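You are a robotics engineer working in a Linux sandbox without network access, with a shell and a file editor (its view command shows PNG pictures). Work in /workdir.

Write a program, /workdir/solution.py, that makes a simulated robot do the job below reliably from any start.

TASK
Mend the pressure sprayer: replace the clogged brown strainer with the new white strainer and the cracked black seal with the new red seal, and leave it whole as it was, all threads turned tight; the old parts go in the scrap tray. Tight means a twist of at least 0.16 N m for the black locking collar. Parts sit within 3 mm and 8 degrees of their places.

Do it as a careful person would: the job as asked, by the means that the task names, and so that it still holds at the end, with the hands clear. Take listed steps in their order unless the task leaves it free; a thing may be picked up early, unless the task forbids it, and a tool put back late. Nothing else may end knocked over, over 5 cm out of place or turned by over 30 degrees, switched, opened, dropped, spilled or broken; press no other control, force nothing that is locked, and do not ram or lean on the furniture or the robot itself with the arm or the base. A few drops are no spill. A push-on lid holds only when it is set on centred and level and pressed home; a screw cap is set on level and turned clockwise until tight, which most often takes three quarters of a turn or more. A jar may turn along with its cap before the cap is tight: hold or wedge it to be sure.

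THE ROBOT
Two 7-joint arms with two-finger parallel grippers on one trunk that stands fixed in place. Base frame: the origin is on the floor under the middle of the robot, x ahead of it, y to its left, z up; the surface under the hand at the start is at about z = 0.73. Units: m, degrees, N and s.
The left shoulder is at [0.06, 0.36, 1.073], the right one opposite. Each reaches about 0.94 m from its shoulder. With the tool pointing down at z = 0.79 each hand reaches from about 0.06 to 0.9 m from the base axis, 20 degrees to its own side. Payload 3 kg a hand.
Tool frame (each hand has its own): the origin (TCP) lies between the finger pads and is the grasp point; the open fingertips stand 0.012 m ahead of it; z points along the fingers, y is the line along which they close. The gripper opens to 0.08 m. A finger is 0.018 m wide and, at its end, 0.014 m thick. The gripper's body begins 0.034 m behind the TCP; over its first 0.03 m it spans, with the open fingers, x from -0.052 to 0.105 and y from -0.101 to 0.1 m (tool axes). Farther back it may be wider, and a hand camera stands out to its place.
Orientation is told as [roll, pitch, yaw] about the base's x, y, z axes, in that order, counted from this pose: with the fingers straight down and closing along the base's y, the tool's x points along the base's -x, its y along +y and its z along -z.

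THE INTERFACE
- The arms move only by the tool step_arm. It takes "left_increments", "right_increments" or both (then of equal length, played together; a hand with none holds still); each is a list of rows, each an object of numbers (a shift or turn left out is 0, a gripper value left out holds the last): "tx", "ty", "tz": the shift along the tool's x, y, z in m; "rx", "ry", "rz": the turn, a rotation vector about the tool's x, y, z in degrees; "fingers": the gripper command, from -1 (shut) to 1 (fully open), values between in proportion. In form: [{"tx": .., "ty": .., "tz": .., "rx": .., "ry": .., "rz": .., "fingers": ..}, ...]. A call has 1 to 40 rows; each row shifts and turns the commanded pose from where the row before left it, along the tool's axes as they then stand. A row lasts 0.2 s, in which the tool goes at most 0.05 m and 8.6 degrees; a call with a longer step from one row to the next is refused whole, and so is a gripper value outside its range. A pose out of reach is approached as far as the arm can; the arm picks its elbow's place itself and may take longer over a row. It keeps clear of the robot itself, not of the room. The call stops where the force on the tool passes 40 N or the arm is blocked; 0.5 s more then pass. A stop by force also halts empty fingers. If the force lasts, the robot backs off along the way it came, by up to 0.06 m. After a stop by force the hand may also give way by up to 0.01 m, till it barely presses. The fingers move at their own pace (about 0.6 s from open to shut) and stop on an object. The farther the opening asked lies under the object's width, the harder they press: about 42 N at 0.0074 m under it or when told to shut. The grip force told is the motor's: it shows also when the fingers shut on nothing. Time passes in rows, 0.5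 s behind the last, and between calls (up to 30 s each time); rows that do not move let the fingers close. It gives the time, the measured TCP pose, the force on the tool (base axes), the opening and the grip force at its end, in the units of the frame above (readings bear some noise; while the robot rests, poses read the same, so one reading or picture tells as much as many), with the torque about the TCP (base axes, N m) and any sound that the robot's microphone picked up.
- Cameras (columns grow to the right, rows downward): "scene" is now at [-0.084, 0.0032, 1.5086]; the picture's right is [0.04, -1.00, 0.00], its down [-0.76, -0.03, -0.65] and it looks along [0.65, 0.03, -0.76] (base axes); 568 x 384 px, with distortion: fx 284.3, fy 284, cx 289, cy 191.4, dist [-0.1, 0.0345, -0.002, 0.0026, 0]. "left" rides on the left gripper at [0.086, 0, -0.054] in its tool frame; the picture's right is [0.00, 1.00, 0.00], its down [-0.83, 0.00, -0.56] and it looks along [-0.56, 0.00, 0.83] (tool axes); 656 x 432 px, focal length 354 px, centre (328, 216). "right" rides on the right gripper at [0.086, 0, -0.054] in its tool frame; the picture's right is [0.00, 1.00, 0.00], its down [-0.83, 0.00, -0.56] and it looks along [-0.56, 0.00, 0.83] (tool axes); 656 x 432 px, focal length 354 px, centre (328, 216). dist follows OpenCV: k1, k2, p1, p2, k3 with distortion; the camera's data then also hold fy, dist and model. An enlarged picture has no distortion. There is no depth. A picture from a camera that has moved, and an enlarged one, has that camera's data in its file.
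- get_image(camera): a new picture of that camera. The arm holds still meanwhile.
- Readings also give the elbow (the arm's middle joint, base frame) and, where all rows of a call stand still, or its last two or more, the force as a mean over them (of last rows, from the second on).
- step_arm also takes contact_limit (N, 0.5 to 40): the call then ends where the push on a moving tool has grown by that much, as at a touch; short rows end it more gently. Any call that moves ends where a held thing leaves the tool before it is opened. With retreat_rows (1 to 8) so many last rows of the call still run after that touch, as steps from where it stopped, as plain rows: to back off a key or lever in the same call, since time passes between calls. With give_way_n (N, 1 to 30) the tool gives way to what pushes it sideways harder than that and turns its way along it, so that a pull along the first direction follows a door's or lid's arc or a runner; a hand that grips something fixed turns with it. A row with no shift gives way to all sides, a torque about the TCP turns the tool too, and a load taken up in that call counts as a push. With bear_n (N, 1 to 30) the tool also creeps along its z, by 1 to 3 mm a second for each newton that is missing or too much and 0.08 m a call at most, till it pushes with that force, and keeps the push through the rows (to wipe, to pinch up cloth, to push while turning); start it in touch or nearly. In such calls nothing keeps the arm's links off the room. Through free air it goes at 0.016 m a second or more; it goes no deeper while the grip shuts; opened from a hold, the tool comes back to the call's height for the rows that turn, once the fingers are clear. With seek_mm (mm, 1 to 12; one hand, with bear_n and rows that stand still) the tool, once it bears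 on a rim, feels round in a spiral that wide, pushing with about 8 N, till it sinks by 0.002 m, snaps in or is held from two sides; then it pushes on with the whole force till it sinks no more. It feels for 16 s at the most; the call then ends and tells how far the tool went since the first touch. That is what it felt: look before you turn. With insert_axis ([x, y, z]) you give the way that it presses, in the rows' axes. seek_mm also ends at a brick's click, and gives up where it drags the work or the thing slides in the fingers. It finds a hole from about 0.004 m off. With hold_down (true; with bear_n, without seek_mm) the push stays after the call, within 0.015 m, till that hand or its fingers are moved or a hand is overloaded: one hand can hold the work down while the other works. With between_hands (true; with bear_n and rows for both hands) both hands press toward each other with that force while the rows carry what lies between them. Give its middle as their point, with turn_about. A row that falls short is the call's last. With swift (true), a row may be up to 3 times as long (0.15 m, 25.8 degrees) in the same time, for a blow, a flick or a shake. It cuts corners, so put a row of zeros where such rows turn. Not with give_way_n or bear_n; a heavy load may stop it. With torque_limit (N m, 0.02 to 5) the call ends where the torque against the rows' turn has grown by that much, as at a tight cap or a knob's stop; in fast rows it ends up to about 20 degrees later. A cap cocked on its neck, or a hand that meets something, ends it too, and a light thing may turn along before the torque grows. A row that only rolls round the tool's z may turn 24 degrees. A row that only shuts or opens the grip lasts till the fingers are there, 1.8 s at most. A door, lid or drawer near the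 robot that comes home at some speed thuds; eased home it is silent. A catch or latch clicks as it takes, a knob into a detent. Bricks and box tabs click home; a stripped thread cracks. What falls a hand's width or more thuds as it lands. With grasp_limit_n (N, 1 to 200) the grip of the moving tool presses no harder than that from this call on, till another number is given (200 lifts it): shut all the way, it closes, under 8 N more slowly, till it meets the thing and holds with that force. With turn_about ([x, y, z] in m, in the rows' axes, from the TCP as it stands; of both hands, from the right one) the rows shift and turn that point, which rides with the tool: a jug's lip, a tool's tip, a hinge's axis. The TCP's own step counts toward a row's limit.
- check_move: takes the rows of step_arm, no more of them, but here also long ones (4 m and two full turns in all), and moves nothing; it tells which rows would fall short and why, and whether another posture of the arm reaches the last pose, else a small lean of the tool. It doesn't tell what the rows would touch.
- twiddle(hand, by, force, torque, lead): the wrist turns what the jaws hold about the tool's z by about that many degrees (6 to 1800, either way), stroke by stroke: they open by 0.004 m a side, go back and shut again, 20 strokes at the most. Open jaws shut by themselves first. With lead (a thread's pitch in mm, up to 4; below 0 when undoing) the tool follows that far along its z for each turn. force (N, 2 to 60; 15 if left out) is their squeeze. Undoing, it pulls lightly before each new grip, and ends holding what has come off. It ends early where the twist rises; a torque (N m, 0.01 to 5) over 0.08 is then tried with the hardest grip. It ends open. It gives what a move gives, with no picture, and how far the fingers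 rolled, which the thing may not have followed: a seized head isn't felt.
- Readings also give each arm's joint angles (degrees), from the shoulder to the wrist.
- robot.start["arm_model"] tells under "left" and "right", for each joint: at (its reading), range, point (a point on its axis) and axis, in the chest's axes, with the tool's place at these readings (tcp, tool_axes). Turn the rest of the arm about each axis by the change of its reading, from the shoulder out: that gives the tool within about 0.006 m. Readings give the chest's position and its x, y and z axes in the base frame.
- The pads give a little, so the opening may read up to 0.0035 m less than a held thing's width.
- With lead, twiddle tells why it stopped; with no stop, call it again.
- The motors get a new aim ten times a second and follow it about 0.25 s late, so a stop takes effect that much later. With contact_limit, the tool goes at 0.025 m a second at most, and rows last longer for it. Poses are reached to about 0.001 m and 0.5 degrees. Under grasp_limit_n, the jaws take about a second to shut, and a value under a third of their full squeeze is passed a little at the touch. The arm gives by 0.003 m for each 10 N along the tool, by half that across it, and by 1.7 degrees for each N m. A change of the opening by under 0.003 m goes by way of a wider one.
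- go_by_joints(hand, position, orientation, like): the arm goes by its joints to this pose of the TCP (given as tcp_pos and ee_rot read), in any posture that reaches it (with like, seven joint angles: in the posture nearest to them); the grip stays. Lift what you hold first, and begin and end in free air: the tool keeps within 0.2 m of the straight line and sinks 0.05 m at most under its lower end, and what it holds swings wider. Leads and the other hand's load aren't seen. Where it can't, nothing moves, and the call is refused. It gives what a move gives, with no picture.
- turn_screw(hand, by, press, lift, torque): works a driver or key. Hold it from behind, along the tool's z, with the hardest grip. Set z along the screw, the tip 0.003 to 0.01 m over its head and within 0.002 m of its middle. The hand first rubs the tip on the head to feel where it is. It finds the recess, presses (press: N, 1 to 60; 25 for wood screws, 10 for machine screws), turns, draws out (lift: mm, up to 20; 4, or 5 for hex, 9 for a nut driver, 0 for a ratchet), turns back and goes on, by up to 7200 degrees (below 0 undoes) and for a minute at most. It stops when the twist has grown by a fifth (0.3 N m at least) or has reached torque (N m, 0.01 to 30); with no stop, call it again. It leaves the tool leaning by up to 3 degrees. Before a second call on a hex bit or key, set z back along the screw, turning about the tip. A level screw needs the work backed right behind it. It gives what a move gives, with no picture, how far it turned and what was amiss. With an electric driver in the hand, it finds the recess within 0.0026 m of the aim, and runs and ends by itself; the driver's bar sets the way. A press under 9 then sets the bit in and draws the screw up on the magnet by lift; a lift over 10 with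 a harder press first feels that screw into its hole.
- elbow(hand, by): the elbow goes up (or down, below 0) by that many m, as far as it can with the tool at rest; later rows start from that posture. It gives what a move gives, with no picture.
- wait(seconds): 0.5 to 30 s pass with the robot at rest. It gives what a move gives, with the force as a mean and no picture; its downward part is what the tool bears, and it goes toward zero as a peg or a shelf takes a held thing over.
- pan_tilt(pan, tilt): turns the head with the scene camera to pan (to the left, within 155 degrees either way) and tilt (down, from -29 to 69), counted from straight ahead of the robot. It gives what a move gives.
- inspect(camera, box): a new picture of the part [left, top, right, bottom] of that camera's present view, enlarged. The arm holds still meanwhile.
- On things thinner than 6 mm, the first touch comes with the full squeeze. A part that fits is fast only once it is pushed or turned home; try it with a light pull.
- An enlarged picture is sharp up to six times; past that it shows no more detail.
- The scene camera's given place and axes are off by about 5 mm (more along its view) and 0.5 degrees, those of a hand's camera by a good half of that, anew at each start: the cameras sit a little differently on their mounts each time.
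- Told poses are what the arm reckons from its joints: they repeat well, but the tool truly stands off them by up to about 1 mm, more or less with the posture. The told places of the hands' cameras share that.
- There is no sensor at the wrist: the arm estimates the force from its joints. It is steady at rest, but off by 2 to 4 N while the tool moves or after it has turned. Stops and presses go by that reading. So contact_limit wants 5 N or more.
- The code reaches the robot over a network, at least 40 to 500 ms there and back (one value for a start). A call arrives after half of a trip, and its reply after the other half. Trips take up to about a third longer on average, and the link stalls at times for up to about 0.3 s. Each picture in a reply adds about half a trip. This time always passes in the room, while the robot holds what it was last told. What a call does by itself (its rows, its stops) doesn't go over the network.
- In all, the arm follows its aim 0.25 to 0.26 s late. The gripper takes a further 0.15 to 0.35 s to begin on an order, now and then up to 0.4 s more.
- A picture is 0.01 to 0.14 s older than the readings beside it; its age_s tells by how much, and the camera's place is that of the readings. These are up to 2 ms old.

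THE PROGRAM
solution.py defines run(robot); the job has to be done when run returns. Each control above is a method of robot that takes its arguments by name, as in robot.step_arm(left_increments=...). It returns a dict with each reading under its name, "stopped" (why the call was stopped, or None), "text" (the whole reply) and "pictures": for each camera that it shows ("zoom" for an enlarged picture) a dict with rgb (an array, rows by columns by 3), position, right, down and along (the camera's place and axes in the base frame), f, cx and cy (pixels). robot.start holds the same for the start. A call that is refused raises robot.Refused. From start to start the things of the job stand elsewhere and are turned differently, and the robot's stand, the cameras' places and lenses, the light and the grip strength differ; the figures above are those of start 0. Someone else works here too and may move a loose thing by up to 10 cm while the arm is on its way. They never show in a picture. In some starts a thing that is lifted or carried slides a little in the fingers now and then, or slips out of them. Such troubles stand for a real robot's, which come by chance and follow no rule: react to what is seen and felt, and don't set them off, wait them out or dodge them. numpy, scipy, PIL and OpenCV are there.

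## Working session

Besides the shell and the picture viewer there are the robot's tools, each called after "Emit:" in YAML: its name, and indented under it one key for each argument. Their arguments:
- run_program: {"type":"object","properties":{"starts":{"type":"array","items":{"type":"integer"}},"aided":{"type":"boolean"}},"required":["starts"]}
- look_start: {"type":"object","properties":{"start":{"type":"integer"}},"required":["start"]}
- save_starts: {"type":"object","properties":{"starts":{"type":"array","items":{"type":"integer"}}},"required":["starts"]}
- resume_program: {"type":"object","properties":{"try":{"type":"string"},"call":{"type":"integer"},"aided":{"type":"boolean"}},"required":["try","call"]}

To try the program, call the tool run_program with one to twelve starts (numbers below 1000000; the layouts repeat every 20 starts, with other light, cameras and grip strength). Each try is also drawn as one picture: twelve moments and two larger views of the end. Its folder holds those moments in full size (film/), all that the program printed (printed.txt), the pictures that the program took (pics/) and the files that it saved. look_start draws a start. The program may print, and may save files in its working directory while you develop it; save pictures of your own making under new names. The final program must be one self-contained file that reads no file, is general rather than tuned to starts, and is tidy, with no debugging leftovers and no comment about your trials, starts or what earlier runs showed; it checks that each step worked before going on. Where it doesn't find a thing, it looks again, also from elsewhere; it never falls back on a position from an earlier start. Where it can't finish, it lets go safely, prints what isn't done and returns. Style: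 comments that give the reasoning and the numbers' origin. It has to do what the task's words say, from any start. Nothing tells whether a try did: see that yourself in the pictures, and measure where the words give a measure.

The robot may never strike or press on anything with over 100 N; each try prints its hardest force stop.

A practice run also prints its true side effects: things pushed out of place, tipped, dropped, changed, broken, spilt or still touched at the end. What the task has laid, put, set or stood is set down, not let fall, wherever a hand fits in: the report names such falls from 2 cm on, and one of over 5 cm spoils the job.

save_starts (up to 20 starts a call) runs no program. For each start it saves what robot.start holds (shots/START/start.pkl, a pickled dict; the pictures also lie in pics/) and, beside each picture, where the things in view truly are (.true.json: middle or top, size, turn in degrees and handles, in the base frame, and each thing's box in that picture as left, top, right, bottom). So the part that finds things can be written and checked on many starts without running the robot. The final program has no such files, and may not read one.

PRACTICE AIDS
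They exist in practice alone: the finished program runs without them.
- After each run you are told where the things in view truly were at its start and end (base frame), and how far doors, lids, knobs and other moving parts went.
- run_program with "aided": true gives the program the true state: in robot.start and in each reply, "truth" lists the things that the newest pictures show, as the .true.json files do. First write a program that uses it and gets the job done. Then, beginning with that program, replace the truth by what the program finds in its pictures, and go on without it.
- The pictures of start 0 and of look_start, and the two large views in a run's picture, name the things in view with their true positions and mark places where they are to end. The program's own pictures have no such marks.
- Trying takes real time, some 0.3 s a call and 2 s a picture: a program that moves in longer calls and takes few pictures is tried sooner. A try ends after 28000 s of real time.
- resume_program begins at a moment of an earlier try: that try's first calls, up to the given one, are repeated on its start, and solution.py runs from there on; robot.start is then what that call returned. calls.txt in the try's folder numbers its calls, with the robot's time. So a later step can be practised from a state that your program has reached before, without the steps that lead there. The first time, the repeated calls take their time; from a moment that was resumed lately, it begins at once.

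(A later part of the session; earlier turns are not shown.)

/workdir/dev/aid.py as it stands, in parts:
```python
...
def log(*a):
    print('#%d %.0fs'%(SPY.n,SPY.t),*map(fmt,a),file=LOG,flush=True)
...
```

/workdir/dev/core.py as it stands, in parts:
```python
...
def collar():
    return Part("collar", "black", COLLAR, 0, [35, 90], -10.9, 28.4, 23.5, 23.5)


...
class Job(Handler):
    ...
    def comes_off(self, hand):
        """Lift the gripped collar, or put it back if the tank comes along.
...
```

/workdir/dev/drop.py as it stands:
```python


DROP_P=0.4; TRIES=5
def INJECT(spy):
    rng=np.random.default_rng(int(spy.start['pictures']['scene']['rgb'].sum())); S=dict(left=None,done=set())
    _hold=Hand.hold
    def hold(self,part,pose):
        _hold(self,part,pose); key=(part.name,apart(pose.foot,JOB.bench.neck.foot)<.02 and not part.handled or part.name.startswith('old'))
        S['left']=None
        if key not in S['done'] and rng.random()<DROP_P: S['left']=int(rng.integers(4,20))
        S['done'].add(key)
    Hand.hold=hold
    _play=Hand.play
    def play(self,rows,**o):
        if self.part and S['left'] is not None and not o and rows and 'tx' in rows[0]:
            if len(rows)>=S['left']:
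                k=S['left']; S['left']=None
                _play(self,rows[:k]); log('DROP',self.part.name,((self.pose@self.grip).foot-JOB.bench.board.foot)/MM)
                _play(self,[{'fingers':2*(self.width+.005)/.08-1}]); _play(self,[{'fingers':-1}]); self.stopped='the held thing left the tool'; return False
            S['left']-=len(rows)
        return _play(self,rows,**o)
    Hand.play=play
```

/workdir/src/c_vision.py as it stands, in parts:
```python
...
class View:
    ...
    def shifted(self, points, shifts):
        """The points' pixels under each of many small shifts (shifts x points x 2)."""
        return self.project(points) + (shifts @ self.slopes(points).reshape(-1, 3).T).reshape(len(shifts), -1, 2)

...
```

```bash
cd /workdir && cat src/d_hands.py
```

```text
# ---------------------------------------------------------------------------- the robot

FINGERS_DOWN = np.diag([-1.0, 1.0, -1.0])
FINGERTIP = 12 * MM             # ahead of the TCP
PAD = 9 * MM                    # half a side of the square pads, which end at the fingertips
PALM = 34 * MM                  # behind the TCP
WIDE_OPEN = 80 * MM
WHOLE = 10.0                    # a picture's size that asks for the camera's whole view


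class Trouble(Exception):
    """A step cannot be finished."""


class Mishap(Exception):
    """A try at a step went wrong, and another may work."""


def tool_axes(yaw):
    return spin(UP, yaw) @ FINGERS_DOWN


def turnings(pose):
    """A pose turned all round its own axis, in steps of 15 degrees."""
    return [Pose(pose.foot, pose.axes @ spin(UP, turn)) for turn in range(0, 360, 15)]


def grip_at(height, lean):
    """The tool's pose in a part's axes, with the pads' middle at a height; at lean 0 it comes from the top."""
    axes = spin(Y, lean) @ FINGERS_DOWN
    return Pose(UP * height - axes[:, 2] * (FINGERTIP - PAD), axes)


def top_grip(tips, lean):
    """The same, given by the height that the pads' lowest corner reaches."""
    return grip_at(tips + PAD * (np.cos(np.radians(lean)) + abs(np.sin(np.radians(lean)))), lean)


def gripped(tool, pose):
    """A part's pose in the tool's axes once the closing fingers have squared and centred it."""
    grip = tool.inverse() @ pose
    between = grip.at(-grip.foot @ grip.up)
    return grip.turned(swing(grip.up, grip.up * (X + UP)), between).shifted(-between * Y)


def opening(radius, play=9 * MM):
    """The opening that leaves so much play on each side of a part."""
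    return min(2 * (radius + play), WIDE_OPEN)


def hand_boxes(width):
    """The hand as boxes in the tool's axes: four for the fingers, then body, camera, its plug and wrist."""
    half = width / MM / 2
    finger = [[(-9.5, half, -6), (9.5, half + 14, 12)], [(-11, half, -34), (11, half + 25, -6)]]
    mirrored = [[(a[0], -b[1], a[2]), (b[0], -a[1], b[2])] for a, b in finger]
    return np.array(finger + mirrored + [
        [(-23, -102, -60), (23, 102, -34)], [(-32, -102, -110), (32, 102, -60)], [(23, -15, -100), (106, 15, -40)],
        [(-52, -22, -98), (-23, 22, -52)], [(-48, -48, -260), (48, 48, -110)]]) * MM


@functools.lru_cache(maxsize=None)
def hand_points(width):
    boxes = hand_boxes(width)
    return np.vstack([box_points(boxes[:4], 7 * MM), box_points(boxes[4:], 15 * MM)])


def enlarge(robot, name, whole, point, size):
    """A picture `size` m high around a point of a camera's whole view; enlarged ones have no distortion."""
    limits = np.array(whole.rgb.shape[1::-1], float)
    half = np.clip(size * whole.scale(point) / limits[1], 1 / 6, 1) * limits / 2    # sharp up to six times
    middle = np.clip(whole.project(point), half, limits - half)
    box = [round(float(v)) for v in np.r_[middle - half, middle + half]]
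    return robot.inspect(camera=name, box=box)["pictures"]["zoom"]


class Head:
    """The scene camera. It is off by some 15 mm at the table, so it only tells the hands where to look."""

    def __init__(self, robot):
        self.robot = robot
        self.whole = View(robot.start["pictures"]["scene"])
        self.green = USUAL_GREEN

    def turn(self, pan, tilt):
        self.robot.pan_tilt(pan=pan, tilt=tilt)
        self.whole = View(self.robot.get_image(camera="scene")["pictures"]["scene"])

    def look(self, point, size):
        return View(enlarge(self.robot, "scene", self.whole, point, size), green=self.green)


class Arm:
    """An arm's joints, by the robot's own model.

    Left to itself the arm lets its elbow wander from move to move, as far as the wall. So for each
    long move the posture is worked out here, with the elbow straight up (the third joint at 0).
    """

    RADIUS = 52 * MM            # of the forearm

    def __init__(self, start, name, tool):
        model = start["arm_model"][name]
        chest = Pose(start["chest position"], np.transpose(start["chest axes"]))
        self.first_joints, self.first_tool = np.array(model["at"]), tool
        self.points, self.axes = chest.to_world(np.array(model["point"])), model["axis"] @ chest.axes.T
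        self.bounds = np.transpose(model["range"]) + [[6], [-6]]
        self.bounds[0, 1] = -62             # with the upper arm farther back, any swing throws the elbow wide
        self.bounds[0, 3] = 40              # off the stretched elbow, where short moves need wide swings
        # Toward the wrist the forearm bends to the robot's middle, along the sixth joint's axis.
        inward, back = -self.axes[5] * np.sign(self.axes[5, 1] * self.points[0, 1]), unit(self.points[3] - self.points[5])
        self.balls = self.points[5] + np.array([(0, 0), (40, 0), (80, 0), (70, 60), (50, 120), (0, 180)]) * MM @ [inward, back]
        self.wall = -np.inf                 # its y, once the board is found

    def links(self, joints):
        """How the chest and each link stand against the start."""
        turns = Rotation.from_rotvec(self.axes * (joints - self.first_joints)[:, None], degrees=True).as_matrix()
        links = [Pose(np.zeros(3))]
        for turn, point in zip(turns, self.points):
            links.append(links[-1] @ Pose(point - turn @ point, turn))
        return links

    def forearm(self, joints):
        """The middles of the balls that make up the forearm's front half."""
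        return self.links(joints)[5].to_world(self.balls)

    def wall_gap(self, links):
        """The room between the wall and the elbow, which is 0.11 m in radius."""
        return links[3].to_world(self.points[3])[1] - self.wall - 0.11

    def posture(self, pose, guess):
        """The joint angles for a tool pose with the elbow 40 mm off the wall, or None."""
        def misses(joints):
            links = self.links(joints)
            tool = links[-1] @ self.first_tool
            return np.r_[(tool.foot - pose.foot) / (5 * MM), rotvec(tool.axes @ pose.axes.T),
                         min(self.wall_gap(links) - 0.04, 0) / (5 * MM), 0.05 * joints[2]]

        guess = np.clip(guess, *self.bounds)
        joints = guess + least_squares(lambda change: misses(guess + change), np.zeros(7), x_scale=15,
                                       bounds=self.bounds - guess, method="dogbox", max_nfev=20).x
        return joints if np.abs(misses(joints)[:-1]).max() < 0.3 and abs(joints[2]) < 35 else None


class Hand:
    """One arm with its gripper and camera.

    `aim` is the commanded pose and `pose` the measured one; `part` is what it holds, and `grip`
    that part's pose in the tool's axes. `offset` makes up for this arm's error of reckoning.
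    """

    def __init__(self, robot, name):
        self.robot, self.name = robot, name
        self.side = 1 if name == "left" else -1
        self.offset = np.zeros(3)
        self.part = self.grip = None
        self.read(robot.start)
        self.aim, self.held_width = self.pose, 0.0
        self.barred = []                    # places that the wrist could not be brought to
        self.arm = Arm(robot.start, name, self.pose)
        self.shoulder = self.arm.points[1]
        self.lens = robot.start["pictures"][name]
        self.mount = self.pose.inverse() @ camera_of(self.lens)
        self.green = USUAL_GREEN
        # Out of the other arm's way and of the scene camera's sight of the board.
        self.home = Pose(self.shoulder + [0.27, 0.01 * self.side, 0.09], tool_axes(-60 * self.side))

    def read(self, reply):
        turn = Rotation.from_euler("xyz", reply[self.name + "_ee_rot"], degrees=True).as_matrix()
        self.pose = Pose(reply[self.name + "_tcp_pos"] + self.offset, turn @ FINGERS_DOWN)
        self.width, self.joints = reply[self.name + "_gripper_width"], reply[self.name + "_joint angles"]
        self.stopped = reply["stopped"] or ""
        return reply

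    def bearing(self, point):
        """The yaw at which the camera is on the shoulder's side of a point."""
        reach = point - self.shoulder
        return np.degrees(np.arctan2(reach[1], reach[0]))

    def easy_yaw(self, point):
        """The yaw at which the last joint (-209 to 119 degrees, mirrored on the left) is mid-range."""
        return self.bearing(point) - 45 * self.side

    def angles(self, pose):
        """A pose's tilt and yaw, counted so that no way between two poses crosses the last joint's stop."""
        tilt = swing(-UP, pose.up)
        easy = self.easy_yaw(pose.foot)
        yaw = rotvec(tilt.T @ pose.axes @ FINGERS_DOWN)[2]
        return np.r_[rotvec(tilt)[:2], (yaw - easy + 180) % 360 - 180 + easy]

    def twist(self, pose):
        """About how far the last joint is from mid-range at a pose."""
        return abs(self.angles(pose)[2] - self.easy_yaw(pose.foot))

    def roll_to(self, pose):
        return abs(self.angles(pose)[2] - self.angles(self.aim)[2])

    def wrist(self, pose):
        """The wrist's middle: by the arm's model 0.207 m behind the TCP and 0.088 m to the shoulder's side."""
        behind = pose.at(-0.207)
        inward = self.shoulder - behind
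        return behind + 0.088 * unit(inward - pose.up * (inward @ pose.up))

    def may_reach(self, pose):
        """A quick guess: upper arm and forearm span 0.72 m, and the last joint has 164 degrees each way."""
        return np.linalg.norm(self.wrist(pose) - self.shoulder) < 0.705 and self.twist(pose) < 145

    def posture(self, pose):
        bearing, yaw = -self.side * self.bearing(pose.foot), -self.side * self.angles(pose)[2]     # the left is mirrored
        return self.arm.posture(pose, [bearing, 0, 0, 110, 0, 70, bearing - yaw])

    def fly(self, goal):
        """Go through free air. Where the elbow would swing to the wall, the hand goes by way of a place farther out."""
        joints = self.posture(goal)
        path = [] if joints is None else np.linspace(self.joints, joints, 9)
        if any(self.arm.wall_gap(self.arm.links(joints)) < 0.028 for joints in path):
            outward = unit(at_height(self.aim.foot + goal.foot - 2 * self.shoulder, 0))
            place = at_height(self.shoulder + 0.55 * outward, self.home.foot[2])
            self.move_joints(Pose(place, tool_axes(self.easy_yaw(place))))
        self.move_joints(goal)

    def move_joints(self, goal):
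        """Go by the joints, into the posture with the elbow up; straight, if that is refused."""
        joints = self.posture(goal)
        if joints is None:
            raise Mishap(f"the {self.name} arm does not reach that far")
        orientation = Rotation.from_matrix(goal.axes @ FINGERS_DOWN).as_euler("xyz", degrees=True)
        try:
            self.read(self.robot.go_by_joints(hand=self.name, position=(goal.foot - self.offset).tolist(),
                                              orientation=orientation.tolist(), like=joints.tolist()))
            arrived = not self.stopped
            self.aim = goal if arrived else self.pose
            self.mind_part()
        except self.robot.Refused:
            arrived = self.move(goal)
        if not arrived:
            self.barred.append(self.wrist(goal))
            raise Mishap(f"the {self.name} arm was held up on its way")

    def rows(self, poses, pace, turn=8.4, roll=20):
        """The rows from the aim through the poses; each goes `pace` m and `turn` (or, rolling, `roll`) degrees at most."""
        rows, last = [], self.aim
        for goal in poses:
            start, way = last.foot, goal.foot - last.foot
            first = self.angles(last)
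            change = self.angles(goal) - first
            only_rolls = np.abs(np.r_[change[:2], np.cross(way, goal.up)]).max() < 1e-8 and np.linalg.norm(way) < PITCH
            turned = np.linalg.norm(change[:2]) + abs(change[2])
            count = int(np.ceil(max(np.linalg.norm(way) / pace, turned / (roll if only_rolls else turn)) - 1e-6))
            for share in np.arange(1, count + 1) / max(count, 1):
                *tilt, yaw = first + change * share
                tilt = Rotation.from_rotvec([*tilt, 0], degrees=True).as_matrix()
                pose = Pose(start + way * share, tilt @ tool_axes(yaw))
                step = last.inverse() @ pose
                numbers = np.round(np.r_[step.foot, rotvec(step.axes)], 7).tolist()
                rows.append(dict(zip(("tx", "ty", "tz", "rx", "ry", "rz"), numbers)))
                last = pose
        return rows

    def play(self, rows, **options):
        """Run rows; False if they were stopped or fell short."""
        for first in range(0, len(rows), 40):
            reply = self.read(self.robot.step_arm(**{self.name + "_increments": rows[first:first + 40]}, **options))
            if self.stopped or "out of reach" in reply["text"]:
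                return False
        return True

    def move(self, *poses, pace=0.045, roll=20, **options):
        """Go straight from pose to pose; False if the hand did not get there."""
        start = self.aim
        arrived = self.play(self.rows(poses, pace, roll=roll), **options)
        self.aim = poses[-1] if arrived else self.pose
        if not arrived and "row's line" in self.stopped:        # a touch leaves the aim on its line
            way = unit(poses[-1].foot - start.foot)
            self.aim = start.shifted(way * (way @ (self.pose.foot - start.foot)))
        self.mind_part()
        return arrived

    def go(self, *poses, **options):
        """A move that has to arrive."""
        if not self.move(*poses, **options):
            raise Mishap(f"the {self.name} hand was held up on its way")

    def feel(self, way, limit=8, slow=6 * MM):
        """Shift until a touch; gives the length left over. The last `slow` m go at 10 mm a second."""
        goal = self.aim.shifted(way)
        length = np.linalg.norm(way)
        if length <= slow or self.move(goal.shifted(-unit(way) * slow), pace=5 * MM, contact_limit=limit):
            self.move(goal, pace=2 * MM, contact_limit=limit)
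        return unit(way) @ (goal.foot - self.pose.foot)

    def rest(self, seconds=0.5):
        """Let the arm settle. Counting the next move from where it truly is takes out the servos' lag."""
        self.read(self.robot.wait(seconds=seconds))
        self.aim = self.pose
        self.mind_part()

    def mind_part(self):
        if self.part and ("left the tool" in self.stopped or self.width < self.held_width - 12 * MM):
            part, self.part = self.part, None
            part.lost_at = self.pose.foot
            raise Mishap(f"the {part.name} slipped out of the fingers")

    def open(self, width=WIDE_OPEN):
        self.play([{"fingers": 2 * min(float(width) / WIDE_OPEN, 1.0) - 1}])

    def shut(self, radius, squeeze=25):
        """Close the fingers; False unless they stop at that radius (the pads give up to 3.5 mm)."""
        self.play([{"fingers": -1}], grasp_limit_n=squeeze)
        return -4 * MM < self.width - 2 * radius < 3 * MM

    def hold(self, part, pose):
        """Note that the fingers hold a part, which is at that pose now."""
        self.part, self.grip, self.held_width = part, gripped(self.pose, pose), self.width
        part.pose = None

    def release(self):
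        """Let go of the part where it is."""
        self.part.pose, self.part = self.pose @ self.grip, None
        self.open(self.width + 14 * MM)

    def resting(self, axes, spot):
        """The tool's pose nearest to `axes` in which the held part would rest on a spot."""
        shape, up = self.part.shape, axes @ self.grip.up
        axes = swing(up, max(self.part.rests, key=lambda rest: rest @ up)) @ axes
        held = Pose(np.zeros(3), axes) @ self.grip
        lowest = min(shape.lowest(held), (box_points(hand_boxes(self.width), 1) @ axes[2]).min())
        return Pose(spot - at_height(held.to_world(shape.middle), lowest), axes)

    def look(self, point, size):
        """An enlarged view around a point. The camera is placed by the tool's pose and the calibrated mount."""
        self.rest()
        camera = self.pose @ self.mount
        fingers = [(self.pose, low - MM, high + MM) for low, high in hand_boxes(self.width)[:4]]
        return View(enlarge(self.robot, self.name, View(self.lens, camera), point, size), camera, fingers, self.green)

    def check_grip(self, view, others=()):
        """Measure the held part anew: it may have slid down, or pivoted between the pads."""
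        shape, held = self.part.shape, self.pose @ self.grip
        poses = [held.turned(spin(self.pose.axes[:, 1], a), self.pose.foot) for a in range(-15, 16, 3)]
        shifts = lattice((8 * MM, 0, 8 * MM), MM) @ self.pose.axes.T - 5 * MM * self.pose.up * self.pose.up[2]
        _, held = best_match([view], shape, poses, shifts, 0.7 * MM, others)
        fit = Fit([view], shape, held, (2 * MM, 0.5 * MM, 2 * MM), 3, others, axes=self.pose.axes)
        if fit.share > 0.4:
            self.grip = self.pose.inverse() @ fit.pose
```

```bash
cd /workdir && cat src/c_vision.py src/e_bench.py; cat dev/aid.py
```

```text
# ---------------------------------------------------------------------------- pictures

USUAL_GREEN = (100, 107, 83)    # the board's colour in warm room light; it serves until the board is found


def sample(image, pixels):
    """An image's values at (column, row) places of any shape, interpolated."""
    flat = pixels.reshape(-1, 2).astype(np.float32)
    count = len(flat)
    flat = np.pad(flat, ((0, -count % 1000 + 1000), (0, 0))).reshape(-1, 1000, 2)  # remap limits a side's length
    values = cv2.remap(image, flat, None, cv2.INTER_LINEAR, borderMode=cv2.BORDER_REPLICATE)
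    return values.reshape(-1, *image.shape[2:])[:count].reshape(pixels.shape[:-1] + image.shape[2:])


def camera_of(picture):
    axes = np.column_stack([picture[k] for k in ("right", "down", "along")])
    return Pose(picture["position"], Rotation.from_matrix(axes).as_matrix())


class View:
    """A picture without distortion, with its camera (axes: right, down, along).

    `blinds` are boxes (pose, low corner, high corner) that block the sight, such as the fingers.
    `green` is the board's colour in this camera.
    """

    def __init__(self, picture, camera=None, blinds=(), green=USUAL_GREEN):
        self.rgb = picture["rgb"]
        self.green = np.array(green, float)
        self.camera = camera or camera_of(picture)
        self.f = picture["f"]
        self.centre = np.array([picture["cx"], picture["cy"]]) - 0.5    # told from the pixels' corners
        self.blinds = list(blinds)
        # In logarithms an edge is as strong in the shade as in the light; the offset tames the grain.
        self.smooth = cv2.GaussianBlur(self.rgb.astype(np.float32), (0, 0), 0.8)
        self.log = np.log(self.smooth + 14)
        self.grains, self.masks = {}, {}

    def project(self, points):
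        local = self.camera.to_local(points)
        return self.centre + self.f * local[..., :2] / np.maximum(local[..., 2:], 1e-3)

    def slopes(self, points):
        """How each point's pixel moves with the point (n x 2 x 3)."""
        local, axes = self.camera.to_local(points), self.camera.axes.T
        depth = local[:, 2, None, None]
        return self.f / depth * (axes[:2] - local[:, :2, None] / depth * axes[2])

    def scale(self, point):
        """Pixels per metre at a point."""
        return self.f / max(self.camera.to_local(point)[2], 0.02)

    def on_plane(self, pixels, z):
        rays = np.c_[(np.atleast_2d(pixels) - self.centre) / self.f, np.ones(len(np.atleast_2d(pixels)))]
        rays = rays @ self.camera.axes.T
        return self.camera.foot + rays * (z - self.camera.foot[2]) / np.minimum(rays[:, 2:], -1e-3)

    def sees(self, points, others=()):
        """Which points lie in the picture and are hidden by no blind and none of the other solids."""
        pixels, (rows, columns) = self.project(points), self.rgb.shape[:2]
        seen = np.all((pixels > 2) & (pixels < [columns - 3, rows - 3]), axis=1)
        for pose, low, high in self.blinds:
            eye = pose.to_local(self.camera.foot)
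            way = pose.to_local(points) - eye + 1e-12
            near, far = (low - eye) / way, (high - eye) / way
            enter, leave = np.minimum(near, far).max(axis=1), np.maximum(near, far).min(axis=1)
            seen &= ~((enter < leave) & (enter < 1) & (leave > 0))
        for shape, pose in others:
            seen &= ~shape.hides(pose.to_local(points), pose.to_local(self.camera.foot))
        return seen

    def outline(self, shape, pose, others=()):
        """A shape's visible edges: points, pixels and the edges' normals in the picture."""
        points, directions = shape.edges(pose.to_local(self.camera.foot))
        points, directions = pose.to_world(points), directions @ pose.axes.T
        seen = self.sees(points, others)
        points, directions = points[seen], directions[seen]
        along = unit(np.einsum("nij,nj->ni", self.slopes(points), directions))
        return points, self.project(points), along[:, ::-1] * [1, -1]

    def mask(self, colour):
        """1 where the picture has one of the COLOURS, else 0."""
        if colour not in self.masks:
            image = np.log((cv2.GaussianBlur(self.smooth, (0, 0), 1) + 4) / (self.green + 4))
            values = np.dstack([image[..., 0] - image[..., 1], image[..., 1] - image[..., 2], image.mean(axis=2)])
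            low, high = np.transpose(COLOURS[colour])
            self.masks[colour] = np.float32(((values > low) & (values < high)).all(axis=2))
        return self.masks[colour]

    def bare(self):
        """1 where the picture shows bare board or table; the seam between them and specks are closed."""
        mask = np.maximum(self.mask("board"), self.mask("table"))
        mask = cv2.morphologyEx(cv2.medianBlur(mask, 3), cv2.MORPH_OPEN, np.ones((5, 5)))
        return cv2.morphologyEx(mask, cv2.MORPH_CLOSE, np.ones((5, 5)))

    def tinted(self, part, pose, others=()):
        """The points of a part's coloured surface that are in sight."""
        points = pose.to_world(part.tint[~part.shape.hides(part.tint, pose.to_local(self.camera.foot))])
        return points[self.sees(points, others)]

    def shifted(self, points, shifts):
        """The points' pixels under each of many small shifts (shifts x points x 2)."""
        return self.project(points) + (shifts @ self.slopes(points).reshape(-1, 3).T).reshape(len(shifts), -1, 2)

    def grain(self, blur):
        """The edges' directions as (cos, sin) of twice their angle, near 1 in length at any clear edge."""
        blur = 2 ** (round(2 * np.log2(max(blur, 0.7))) / 2)
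        if blur not in self.grains:
            image = cv2.GaussianBlur(self.log, (0, 0), 0.6 * blur)
            gx, gy = (cv2.Sobel(image, cv2.CV_32F, i, 1 - i) / 8 for i in (1, 0))
            xx, yy, xy = (gx * gx).mean(2), (gy * gy).mean(2), (gx * gy).mean(2)
            floor = (0.03 / np.hypot(0.6 * blur, 1)) ** 2      # a step of some 8 % counts half
            self.grains[blur] = np.float32(np.dstack([xx - yy, 2 * xy]) / (xx + yy + floor)[..., None])
        return self.grains[blur]

    def nearest_edges(self, pixels, normals, reach):
        """How far along each normal the picture's edge lies (pixels), and how clear it is (0..1)."""
        reach = max(reach, 1.5)
        steps = np.arange(-np.ceil(2 * reach) - 3, np.ceil(2 * reach) + 4) / 2
        line = pixels[:, None] + steps[:, None] * normals[:, None]
        beside = normals[:, None, ::-1] * [1, -1]
        strips = np.array([sample(self.smooth, line + k * beside) for k in (-2, 0, 2)])
        strips /= strips.mean(axis=(0, 2), keepdims=True) + 14      # logarithms would draw edges to their dark side
        profile = strips.mean(axis=0)
        slope = np.sqrt(((profile[:, 2:] - profile[:, :-2]) ** 2).mean(axis=2))
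        askew = np.sqrt(((strips[2] - strips[0])[:, 2:-2] ** 2).mean(axis=2)) / 4
        before, peak, after, steps = slope[:, :-2], slope[:, 1:-1], slope[:, 2:], steps[2:-2]
        clear = peak ** 2 / (peak ** 2 + 0.02 ** 2 + (2 * askew) ** 2)
        clear *= (peak >= before) & (peak > after)
        best = np.argmax(clear * peak ** 0.3 * np.exp(-(steps / reach) ** 2), axis=1)
        before, peak, after, clear = (a[np.arange(len(a)), best] for a in (before, peak, after, clear))
        fine = 0.25 * (after - before) / np.maximum(2 * peak - before - after, 1e-9)
        return steps[best] + np.clip(fine, -0.5, 0.5), clear


def match(views, shape, pose, shifts, blur, others=()):
    """For each shift of a pose, how well the shape's edges run with the pictures' (0: chance, 1: all)."""
    total, count = np.zeros(len(shifts)), 20            # few edges in sight prove little
    for view in views:
        points, pixels, normals = view.outline(shape, pose, others)
        if len(points):
            # One point in each 4 mm of the picture, or a rim seen edge-on would count many times over.
            scale = view.scale(points[0])
            _, spread = np.unique(np.round(pixels / (4 * MM * scale)) @ [1, 1e4], return_index=True)
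            points, (nx, ny) = points[spread], normals[spread].T
            grain = sample(view.grain(blur * scale), view.shifted(points, shifts))
            total += grain.reshape(len(shifts), -1) @ np.c_[nx * nx - ny * ny, 2 * nx * ny].ravel()
            count += len(points)
    return total / count


def lattice(reach, step):
    """Shifts that fill a box of the given half sizes."""
    lines = [np.arange(-int(r / step), int(r / step) + 1) * step for r in reach]
    return np.stack(np.meshgrid(*lines, indexing="ij"), axis=-1).reshape(-1, 3)


def best_first(found):
    """Items that begin with a score, the highest first."""
    return sorted(found, key=lambda item: -item[0])


def best_match(views, shape, poses, shifts, blur, others=()):
    """The best of all the poses with all the shifts, as (score, pose)."""
    found = []
    for pose in poses:
        scores = match(views, shape, pose, shifts, blur, others)
        found.append((scores.max(), pose.shifted(shifts[scores.argmax()])))
    return best_first(found)[0]


class Fit:
    """A shape's pose refined on the edges of one or more pictures.

    `shift` (m) and `turn` (degrees) tell how far the pose may be off along and about each of the
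    `axes`; they hold it where the pictures leave it open. `share` is the part of the expected edges
    that was found, and `weight` the inverse covariance of the place.
    """

    def __init__(self, views, shape, pose, shift, turn, others=(), reach=2 * MM, axes=np.eye(3), grade=0.2 * MM):
        spread = np.r_[np.broadcast_to(shift, 3), np.radians(np.broadcast_to(turn, 3))]
        both = np.kron(np.eye(2), axes)
        prior = both @ np.diag(1 / np.maximum(spread, 1e-6) ** 2) @ both.T
        moved = np.zeros(6)
        for width in np.r_[np.geomspace(reach, 2.5 * grade, 6), [2.5 * grade] * 2]:
            middle = pose.to_world(shape.middle)
            normal, pull, found, self.count = prior.copy(), -prior @ moved, 0.0, 0
            for view in views:
                points, pixels, normals = view.outline(shape, pose, others)
                if not len(points):
                    continue
                scale = view.scale(middle)
                misses, clear = view.nearest_edges(pixels, normals, width * scale)
                rows = np.einsum("ni,nij->nj", normals, view.slopes(points))
                rows = np.c_[rows, np.cross(points - middle, rows)]
                noise = np.hypot(0.3, grade * scale)
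                # Neighbouring edge points err together, so each counts as a quarter of a reading.
                weights = clear / (1 + (misses / max(0.5 * width * scale, 0.7)) ** 2) ** 2 / (4 * noise ** 2)
                normal += rows.T @ (rows * weights[:, None])
                pull += rows.T @ (weights * misses)
                found += np.sum((clear > 0.4) & (np.abs(misses) < 2 * noise))
                self.count += len(points)
            step = np.linalg.solve(normal, pull)
            moved += step
            pose = pose.turned(Rotation.from_rotvec(step[3:]).as_matrix(), middle).shifted(step[:3])
        self.pose, self.share = pose, found / max(self.count, 40)
        self.score = match(views, shape, pose, np.zeros((1, 3)), 3 * grade, others)[0]
        self.weight = np.linalg.inv(np.linalg.inv(normal)[:3, :3])


def tint_share(views, part, pose, others=()):
    """The share of a part's coloured surface that shows its colour; a half if none of it is in sight."""
    shown = [sample(view.mask(part.colour), view.project(view.tinted(part, pose, others))) for view in views]
    return np.concatenate(shown + [[0, 1]]).mean()


def leanings(pose, about, degrees):
    """A pose, and the same leant to eight sides by each of the angles."""
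    first, second = across(pose.up)
    sides = [np.cos(a) * first + np.sin(a) * second for a in np.arange(8) * np.pi / 4]
    return [pose] + [pose.turned(spin(side, lean), about) for lean in degrees for side in sides]


def recognise(views, part, guess, reach, leans, others=(), either_end=False, least=0.35):
    """A part's pose near a guess, or None where its edges match by less than `least` or its colour is missing."""
    shape, found = part.shape, []
    middle = guess.to_world(shape.middle)
    for flip in (0, 180) if either_end else (0,):
        poses = leanings(guess.turned(spin(guess.axes[:, 0], flip), middle), middle, leans)
        _, pose = best_match(views, shape, poses, lattice(reach, 2 * MM), 1.2 * MM, others)
        poses = leanings(pose, pose.to_world(shape.middle), [4])
        _, pose = best_match(views, shape, poses, lattice([2 * MM] * 3, MM), 0.6 * MM, others)
        fit = Fit(views, shape, pose, 3 * MM, 5, others)
        found.append((fit.score, fit))
    score, fit = best_first(found)[0]
    shown = score > least and fit.share > 0.45 and tint_share(views, part, fit.pose, others) > 0.4
    return fit.pose if shown else None


# ---------------------------------------------------------------------------- the work place

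class Bench:
    """What is known of the work place: the board with the tank, the tray and the parts."""

    def __init__(self, board, parts):
        self.board, self.parts = board, parts
        self.tray = self.leaflet = None     # the leaflet's pose is kept in the board's axes

    @property
    def neck(self):
        """The middle of the neck's rim."""
        return Pose(self.board.at(NECK_HEIGHT))

    @property
    def stand(self):
        return Pose(self.board.to_world(STAND_PLACE))

    def seat(self, part):
        return self.neck.shifted(UP * part.seat)

    def stack(self):
        """The parts on the tank, from below."""
        return [p for p in self.parts if p.pose and apart(p.pose.foot, self.neck.foot) < 15 * MM]

    def on_board(self, points, margin=0.0):
        local = self.board.to_local(points)[..., :2]
        return np.all((local > BOARD_CORNERS[0, :2] * MM + margin) & (local < BOARD_CORNERS[2, :2] * MM - margin), axis=-1)

    def in_tray(self, points):
        if not self.tray:
            return np.zeros(points.shape[:-1], bool)
        return np.all(np.abs(self.tray.to_local(points)[..., :2]) < TRAY_BOXES[0, 1, :2], axis=-1)

    def floor(self, points):
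        """The height of the table, the board or the tray's floor under points."""
        return (self.board.foot[2] - BOARD_THICKNESS * ~self.on_board(points)
                + TRAY_BOXES[0, 1, 2] * self.in_tray(points))

    def roofed(self, points):
        """Whether any of the points would meet the handle or the wand on its way straight up."""
        return box_distance(OVERHANGS * [(1, 1, 0), (1, 1, 1)], self.board.to_local(points)) < 5 * MM

    def solids(self, without=None):
        """The things that may hide a part."""
        parts = [(p.shape, p.pose) for p in self.parts if p.pose and p is not without]
        return [(TANK, self.neck), (STAND, self.stand)] + parts

    def green_in(self, view):
        """The board's colour in a view: that of the greener places where the board should be."""
        points = self.board.to_world(lattice((0.13, 0.3, 0), 0.01))
        points = points[view.sees(points, self.solids())]
        if len(points) < 300:
            return view.green
        colours = sample(view.smooth, view.project(points))
        greenness = colours[:, 1] / (colours[:, 0] + 1)
        return np.median(colours[greenness > np.percentile(greenness, 60)], axis=0)

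    def see_tray(self, view):
        """Look for the tray near where it was, or all over the board: a rim with no bare floor inside it."""
        tile, bare, found = 0.08, view.bare(), []
        shifts = lattice((tile / 2, tile / 2, 0), 3 * MM)
        inside = lattice((0.081, 0.051, 0), 0.01) + TRAY.middle
        if self.tray:
            guesses = [self.tray.turned(spin(UP, a), self.tray.foot) for a in (-5, 0, 5)]
        else:
            places = self.board.to_world(lattice((0.17, 0.33, 0), tile))
            guesses = [Pose(place, spin(UP, a)) for place in places[view.sees(places)] for a in range(0, 180, 5)]
        for guess in guesses:
            scores = match([view], TRAY, guess, shifts, 2.5 * MM)
            scores -= sample(bare, view.shifted(guess.to_world(inside), shifts)).mean(axis=1)
            found.append((scores.max(), guess.shifted(shifts[scores.argmax()])))
        self.tray = None
        poses = [pose.turned(spin(UP, a), pose.foot) for score, pose in best_first(found)[:3] if score > 0
                 for a in range(-3, 4)]
        if poses:
            _, pose = best_match([view], TRAY, poses, lattice((4 * MM, 4 * MM, 0), MM), MM)
            fit = Fit([view], TRAY, pose, (5 * MM, 5 * MM, 0.5 * MM), (0, 0, 5), self.solids(), grade=0.6 * MM)
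            self.tray = fit.pose if fit.share * fit.count > 0.55 * len(TRAY.lines[0]) else None
        return self.tray is not None

    def see_leaflet(self, view):
        """Find about where the leaflet stands behind the board."""
        tile = 0.08
        places = self.board.to_world(lattice((0.1, 0.25, 0), tile) + [0.25, 0, -BOARD_THICKNESS])
        guesses = [Pose(place, spin(UP, a)) for place in places for a in range(-36, 37, 2)]
        _, pose = best_match([view], LEAFLET, guesses, lattice((tile / 2, tile / 2, 0), 5 * MM), 5 * MM, self.solids())
        self.leaflet = self.board.inverse() @ pose

    def leaflet_face(self, views):
        """Points all over the leaflet, just where the views show it; none if they don't."""
        guess = self.board @ self.leaflet
        guesses = [guess.turned(spin(UP, a), guess.foot) for a in range(-6, 7)]
        _, pose = best_match(views, LEAFLET, guesses, lattice((0.03, 0.03, 0), 3 * MM), 3 * MM, self.solids())
        fit = Fit(views, LEAFLET, pose, (5 * MM, 5 * MM, 0.5 * MM), (0, 0, 2), self.solids(), reach=4 * MM, grade=MM)
        return fit.pose.to_world(LEAFLET_FACE) if fit.share > 0.6 else np.empty((0, 3))

    def spot(self, view, part, attitudes):
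        """Where a view may show a part at rest, as (score, pose).

        Tile by tile, each attitude is tried at the places where the part's colour shows. Bare floor
        around a find raises its score, which sets real parts apart from those printed on the leaflet.
        """
        shape, tile, found = part.shape, 0.06, []
        mask, bare = view.mask(part.colour), view.bare()
        shifts = lattice((tile / 2, tile / 2, 0), 3 * MM)
        around = np.array([spin(UP, a) @ X for a in range(0, 360, 15)]) * (shape.height / 2 + shape.radius)
        poses = [Pose(-axes @ shape.middle, axes) for axes in attitudes]
        poses = [pose.shifted(-UP * shape.lowest(pose)) for pose in poses]
        tints = np.array([pose.to_world(part.tint[::len(part.tint) // 12]) for pose in poses])
        centres = self.board.foot + lattice((0.37, 0.61, 0), tile)
        centres[:, 2] = self.floor(centres)
        centres = np.vstack([centres, self.board.to_world(PERCHES)])
        for centre in centres[view.sees(centres)]:
            shown = sample(mask, view.shifted(centre + tints.reshape(-1, 3), shifts))
            fitting = shown.reshape(len(shifts), *tints.shape[:2]).mean(axis=2).T > 0.5
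            tried = [best_match([view], shape, [pose.shifted(centre)], shifts[fits], 2 * MM)
                     for pose, fits in zip(poses, fitting) if fits.any()]
            for score, pose in sorted(tried, key=lambda item: -item[0])[:2]:
                if score > 0.2:
                    pose = Fit([view], shape, pose, 3 * MM, 5, reach=4 * MM).pose
                    score = match([view], shape, pose, np.zeros((1, 3)), MM)[0]
                    score *= min(1.0, tint_share([view], part, pose) / 0.6)
                    found.append((score * (0.6 + 0.4 * sample(bare, view.project(pose.at(shape.height / 2) + around)).mean()), pose))
        return best_first(found)


class Room:
    """The free room around a point.

    A ray that ends on bare board or table has met nothing, and above it all is taken to be free.
    What no ray has cleared counts as filled, so things need not be known to be avoided.
    """

    CELL = 5 * MM
    REACH = 0.3                 # a leaning hand with its wrist

    def __init__(self, bench, views, centre, without=None):
        cells = centre + lattice((self.REACH + MM, self.REACH + MM, 0), self.CELL)
        size = (round(np.sqrt(len(cells))),) * 2
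        cells[:, 2] = bench.board.foot[2]
        self.corner = cells[0]
        # Short of the board the table ends, so no ray can clear that side; only the robot is there.
        tops = np.where(bench.board.to_local(cells)[:, 0] < BOARD_CORNERS[0, 0] * MM, 0, TALLEST)
        for view in views:
            bare = view.bare()
            for level in np.arange(0, TALLEST, 2 * self.CELL):
                unknown = np.flatnonzero(tops > level)
                points = cells[unknown] + UP * level
                tops[unknown[view.sees(points) & (sample(bare, view.project(points)) > 0.5)]] = level
        # Known things enter with their true heights; the slivers left around them are no things.
        known = [bench.board.to_world(box_points(FIXTURES, 4 * MM)), bench.leaflet_face(views)]
        known += [bench.tray.to_world(box_points(TRAY_BOXES, 4 * MM))] if bench.tray else []
        known += [pose.to_world(shape.skin(spacing=3 * MM)) for shape, pose in bench.solids(without)]
        heights = self.relief(np.vstack(known), size)
        overhangs = bench.board.to_world(box_points(OVERHANGS, 4 * MM))
        known += [overhangs] + [pose.to_world(shape.skin(spacing=3 * MM)) for shape, pose in bench.solids()]
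        covered = ndimage.binary_dilation(ndimage.binary_fill_holes(self.relief(np.vstack(known), size) > -1))
        tops = ndimage.grey_opening(np.where(covered, 0, tops.reshape(size)), 2)
        self.tops = np.maximum(tops, heights)
        filled = np.arange(0, TALLEST + 0.1, self.CELL) < self.tops[..., None] + self.CELL / 2
        filled &= self.tops[..., None] > self.CELL      # the floor itself is minded by its exact height
        index = np.round((overhangs - self.corner) / self.CELL).astype(int)
        filled[tuple(index[np.all((index >= 0) & (index < filled.shape), axis=1)].T)] = True
        filled = ndimage.binary_fill_holes(filled)
        outside, inside = (ndimage.distance_transform_edt(mask) - 0.5 * mask for mask in (~filled, filled))
        self.distance = (outside - inside) * self.CELL

    def relief(self, points, size):
        """The highest of the points in each cell, or -1."""
        index = np.round((points - self.corner)[:, :2] / self.CELL).astype(int)
        inside = np.all((index >= 0) & (index < size), axis=1)
        heights = np.full(size, -1.0)
        np.maximum.at(heights, tuple(index[inside].T), points[inside, 2] - self.corner[2])
        return heights

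    def clearance(self, points):
        """The least distance from the points to anything that stands on the floor."""
        return ndimage.map_coordinates(self.distance, ((points - self.corner) / self.CELL).T, order=1, mode="nearest").min()




# ---- dev helpers
import pickle, time as _time, sys as _sys
LOG=open('log.txt','w')
def fmt(x):
    if isinstance(x,np.ndarray): return '['+' '.join('%.1f'%v for v in x)+']'
    return '%.2f'%x if isinstance(x,(float,np.floating)) else str(x)
def log(*a):
    print('#%d %.0fs'%(SPY.n,SPY.t),*map(fmt,a),file=LOG,flush=True)
TRACK=[]
class Spy:
    def __init__(s,r):
        global SPY; SPY=s
        s.r=r; s.start=r.start; s.Refused=r.Refused; s.T={}; s.t=0; s.n=0; s.pic=0; s.fresh=set(); s.note(r.start); s.hook=None
    def note(s,x):
        s.fresh={t['name'] for t in x.get('truth') or []}
        for t in x.get('truth') or []:
            if 'centre' in t: s.T[t['name']]=t
        s.t=x.get('time_s',s.t); s.last=x
        if 'left_elbow' in x: TRACK.append([s.n,s.t]+[v for h in ('left','right') for k in ('_tcp_pos','_elbow','_joint angles') for v in x[h+k]])
    def __getattr__(s,k):
        def f(**kw):
            s.n+=1
            if s.hook: kw=s.hook(k,kw) or kw
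            x=getattr(s.r,k)(**kw); s.note(x)
            for p in (x.get('pictures') or {}).values(): p['seq']=s.pic; s.pic+=1
            L=[l[:130] for l in x['text'].split('\n') if l and not l.startswith(('left_','right_','time_s','chest','head pan','left joints allow','right joints allow','stops so far','every row','hardest press'))]
            if L and k not in ('inspect','get_image','wait'): log('     >',k,' | '.join(L).replace('the force on the tool changed by as much as was asked','TOUCH').split('; the commanded')[0])
            return x
        return f
NAMES={'old strainer':'brown strainer','new strainer':'white strainer','old seal':'black seal','new seal':'red seal','pump':'air pump','collar':'collar'}
def terr(part,pose):
    for n in SPY.fresh:
        if NAMES[part.name] in n and n in SPY.T: return 'err '+fmt((pose.to_world(part.shape.middle)-SPY.T[n]['centre'])/MM)+' ttilt %s'%SPY.T[n].get('tilt')
    return ''
REC=[]
def _p(p): return None if p is None else (p.foot.copy(),p.axes.copy())
def _v(v): return dict(seq=v.seq,cam=_p(v.camera),blinds=[(_p(a),b,c) for a,b,c in v.blinds],green=v.green)
def _s(s): return next(k for k,v in globals().items() if v is s)
_vi=View.__init__
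def vi(self,picture,*a,**k): _vi(self,picture,*a,**k); self.seq=picture.get('seq')
View.__init__=vi
_fi=Fit.__init__; LAST=[None]
def fi(self,views,shape,pose,shift,turn,others=(),*a,**k):
    _fi(self,views,shape,pose,shift,turn,others,*a,**k); f=_sys._getframe(1); who=f.f_code.co_name; LAST[0]=self
    if who in ('spot',): return
    REC.append(dict(who=who,n=SPY.n,views=[_v(v) for v in views],shape=_s(shape),guess=_p(pose),pose=_p(self.pose),share=self.share,score=self.score,others=[(_s(s),_p(p)) for s,p in others],
                    part=getattr(f.f_locals.get('part'),'name',None),first=_p(f.f_locals.get('guess')),truth={n:SPY.T[n] for n in SPY.fresh if n in SPY.T}))
    if who not in ('recognise','check_grip'): log('   fit r%d'%(len(REC)-1),who,_s(shape),self.share,(self.pose.foot-JOB.bench.neck.foot)/MM,'tilt',angle(self.pose.up,UP))
Fit.__init__=fi
_rec=recognise
def recognise(views,part,guess,reach,leans=(),others=(),**k):
    n=len(REC); r=_rec(views,part,guess,reach,leans,others,**k); i=max(range(n,len(REC)),key=lambda i:REC[i]['score']); F=REC[i]; p=Pose(*F['pose'])
    log('   rec r%d'%i,_sys._getframe(1).f_code.co_name,part.name,'OK' if r else 'NO',F['share'],'sc',*[x['score'] for x in REC[n:]],'tint',float(tint_share(views,part,p,others)),(p.foot-JOB.bench.neck.foot)/MM,'tilt',angle(p.up,UP),terr(part,p)); return r
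_cg=Hand.check_grip
def cg(self,*a,**k):
    g=self.grip; r=_cg(self,*a,**k); log('   grip r%d'%(len(REC)-1),self.part.name,LAST[0].share,self.grip.foot/MM,'was',g.foot/MM,'lean',np.degrees(self.grip.up[:2]),terr(self.part,self.pose@self.grip)); return r
Hand.check_grip=cg
def trace(cls,name,after=None):
    f=getattr(cls,name)
    def g(self,*a,**k):
        if not after: log(name,*[x.name for x in a if hasattr(x,'name')])
        try: r=f(self,*a,**k)
        except (Mishap,Trouble) as e:
            if not getattr(e,'seen',0): e.seen=1; log('!!!',type(e).__name__,e)
            raise
        if after: log('  ',name,*after(self,r,*a))
        return r
    setattr(cls,name,g)
for n in ('find','find_tray','pick_up','take','hand_over','put_down','lower_into','lift_off','unscrew','tighten','scrap','install','take_off_collar','take_out_pump','clear_hands','check_tray'): trace(Job,n)
trace(Hand,'feel',lambda h,r,*a:(np.linalg.norm(a[0])/MM,'left',r/MM,'off',(h.pose.foot-h.aim.foot)/MM,'F',np.array(SPY.last[h.name+'_ft_force'])))
trace(Hand,'shut',lambda h,r,*a:(h.name,r,h.width/MM))
trace(Job,'calibrate',lambda j,r,h:(h.name,r/MM,h.mount.foot/MM))
trace(Job,'turn_collar',lambda j,r,h,s,d,t:(d,'turned',h.angles(h.pose)[2]-h.angles(s)[2],'M',SPY.last[h.name+'_wrist_torque'][2],'F',np.array(SPY.last[h.name+'_ft_force'])))
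def _ch(j,r,h,room,*a):
    REC.append(dict(who='room',views=[_v(v) for v in room.views],board=_p(j.bench.board),tray=_p(j.bench.tray),leaflet=_p(j.bench.leaflet),parts=[_p(p.pose) for p in j.bench.parts],tops=np.float16(room.tops),corner=room.corner,pts=r[1].to_world(r[2]).astype('float32') if r else None))
    return ('r%d'%(len(REC)-1),h.name)+(('cost',r[0]/MM,'clear',room.clearance(r[1].to_world(r[2]))/MM,h.angles(r[1]),(r[1].foot-j.bench.board.foot)/MM,*([np.array(r[3:])/MM] if len(r)>4 else [])) if r else ('NONE',))
trace(Job,'choose',_ch)
trace(Job,'take',lambda j,r,h,p,pose,way,rad:('way',way))
_ri=Room.__init__
def ri(self,bench,views,*a,**k): _ri(self,bench,views,*a,**k); self.views=views
Room.__init__=ri
_ji=Job.__init__
def ji(self,robot):
    global JOB; JOB=self; _ji(self,robot)
Job.__init__=ji
_run=run
def run(robot):
    spy=Spy(robot)
    if 'INJECT' in globals(): INJECT(spy)
    try: _run(spy)
    finally: log('end cpu',_time.process_time(),[l for l in spy.last['text'].split('\n') if 'hardest' in l]); pickle.dump(REC,open('rec.pkl','wb')); np.save('track.npy',np.array(TRACK))
```

```bash
cd /workdir && cat >> dev/aid.py <<'EOF'

_co=Job.comes_off
def co(self,hand):
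    am=np.argmin
    def spy(x,*a,**k):
        if isinstance(x,list) and len(x)==21: log('   comes_off rise',int(am(x))-2,'min %.3f at0 %.3f at7 %.3f max %.3f'%(min(x),x[2],x[9],max(x)))
        return am(x,*a,**k)
    np.argmin=spy
    try: r=_co(self,hand)
    finally: np.argmin=am
    log('   comes_off ->',r); return r
Job.comes_off=co
EOF
cat > dev/early.py <<'EOF'

_tc=Job.turn_collar; EARLY=[0]
def tc(self,hand,start,degrees,travel,**o):
    r=_tc(self,hand,start,degrees,travel,**o)
    if degrees>0:
        EARLY[0]+=1
        if EARLY[0]==2 and int(SPY.start['pictures']['scene']['rgb'].sum())%2==0:
            keep=self.collar.pose; self.collar.pose=keep.shifted(hand.aim.foot-start.foot)
            log('EARLY LIFT',self.comes_off(hand)); self.collar.pose=keep
    return r
Job.turn_collar=tc
EOF
./mk dev/drop.py dev/early.py; cat tools/lg.sh tools/st.sh
```

```text
2020 /workdir/solution.py
#!/bin/bash
# lg.sh RUN : condensed problems per start
for d in $(ls -d /workdir/runs/$1_* | sort -V); do echo "== ${d##*/} $(tail -1 $d/log.txt | cut -c1-90)"; grep -E '!!!|   > ' $d/log.txt | grep -v -E 'TOUCH|torque grew' | cut -c1-${3:-150} | head -${2:-6}; done
#!/bin/bash
# st.sh RUN: tightening strokes, pecks, tray check
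for d in $(ls -d /workdir/runs/$1_* | sort -V); do f=$d/log.txt
echo "${d##*start}: T $(sed -n '/ tighten$/,$p' $f | grep turn_collar | awk '{printf "%.0f/%.0f ", -$4,-$6}') z$(grep collar_rise $f | tail -1 | awk '{print $10}' | tr -d ']') pecks $(grep -E 'feel 9.00 left [1-9]' $f | wc -l) tray $(grep 'put_down TRAY' $f | awk '{printf "%s ",$7}') mouth $(grep 'fit .* lower_into' $f | awk '{print $7}' | sort | head -2 | tr '\n' ' ') grip $(grep ' grip r' $f | sed 's/.* \([01]\.[0-9][0-9]\) \[.*was.*/\1/' | sort | head -1)"; done
```

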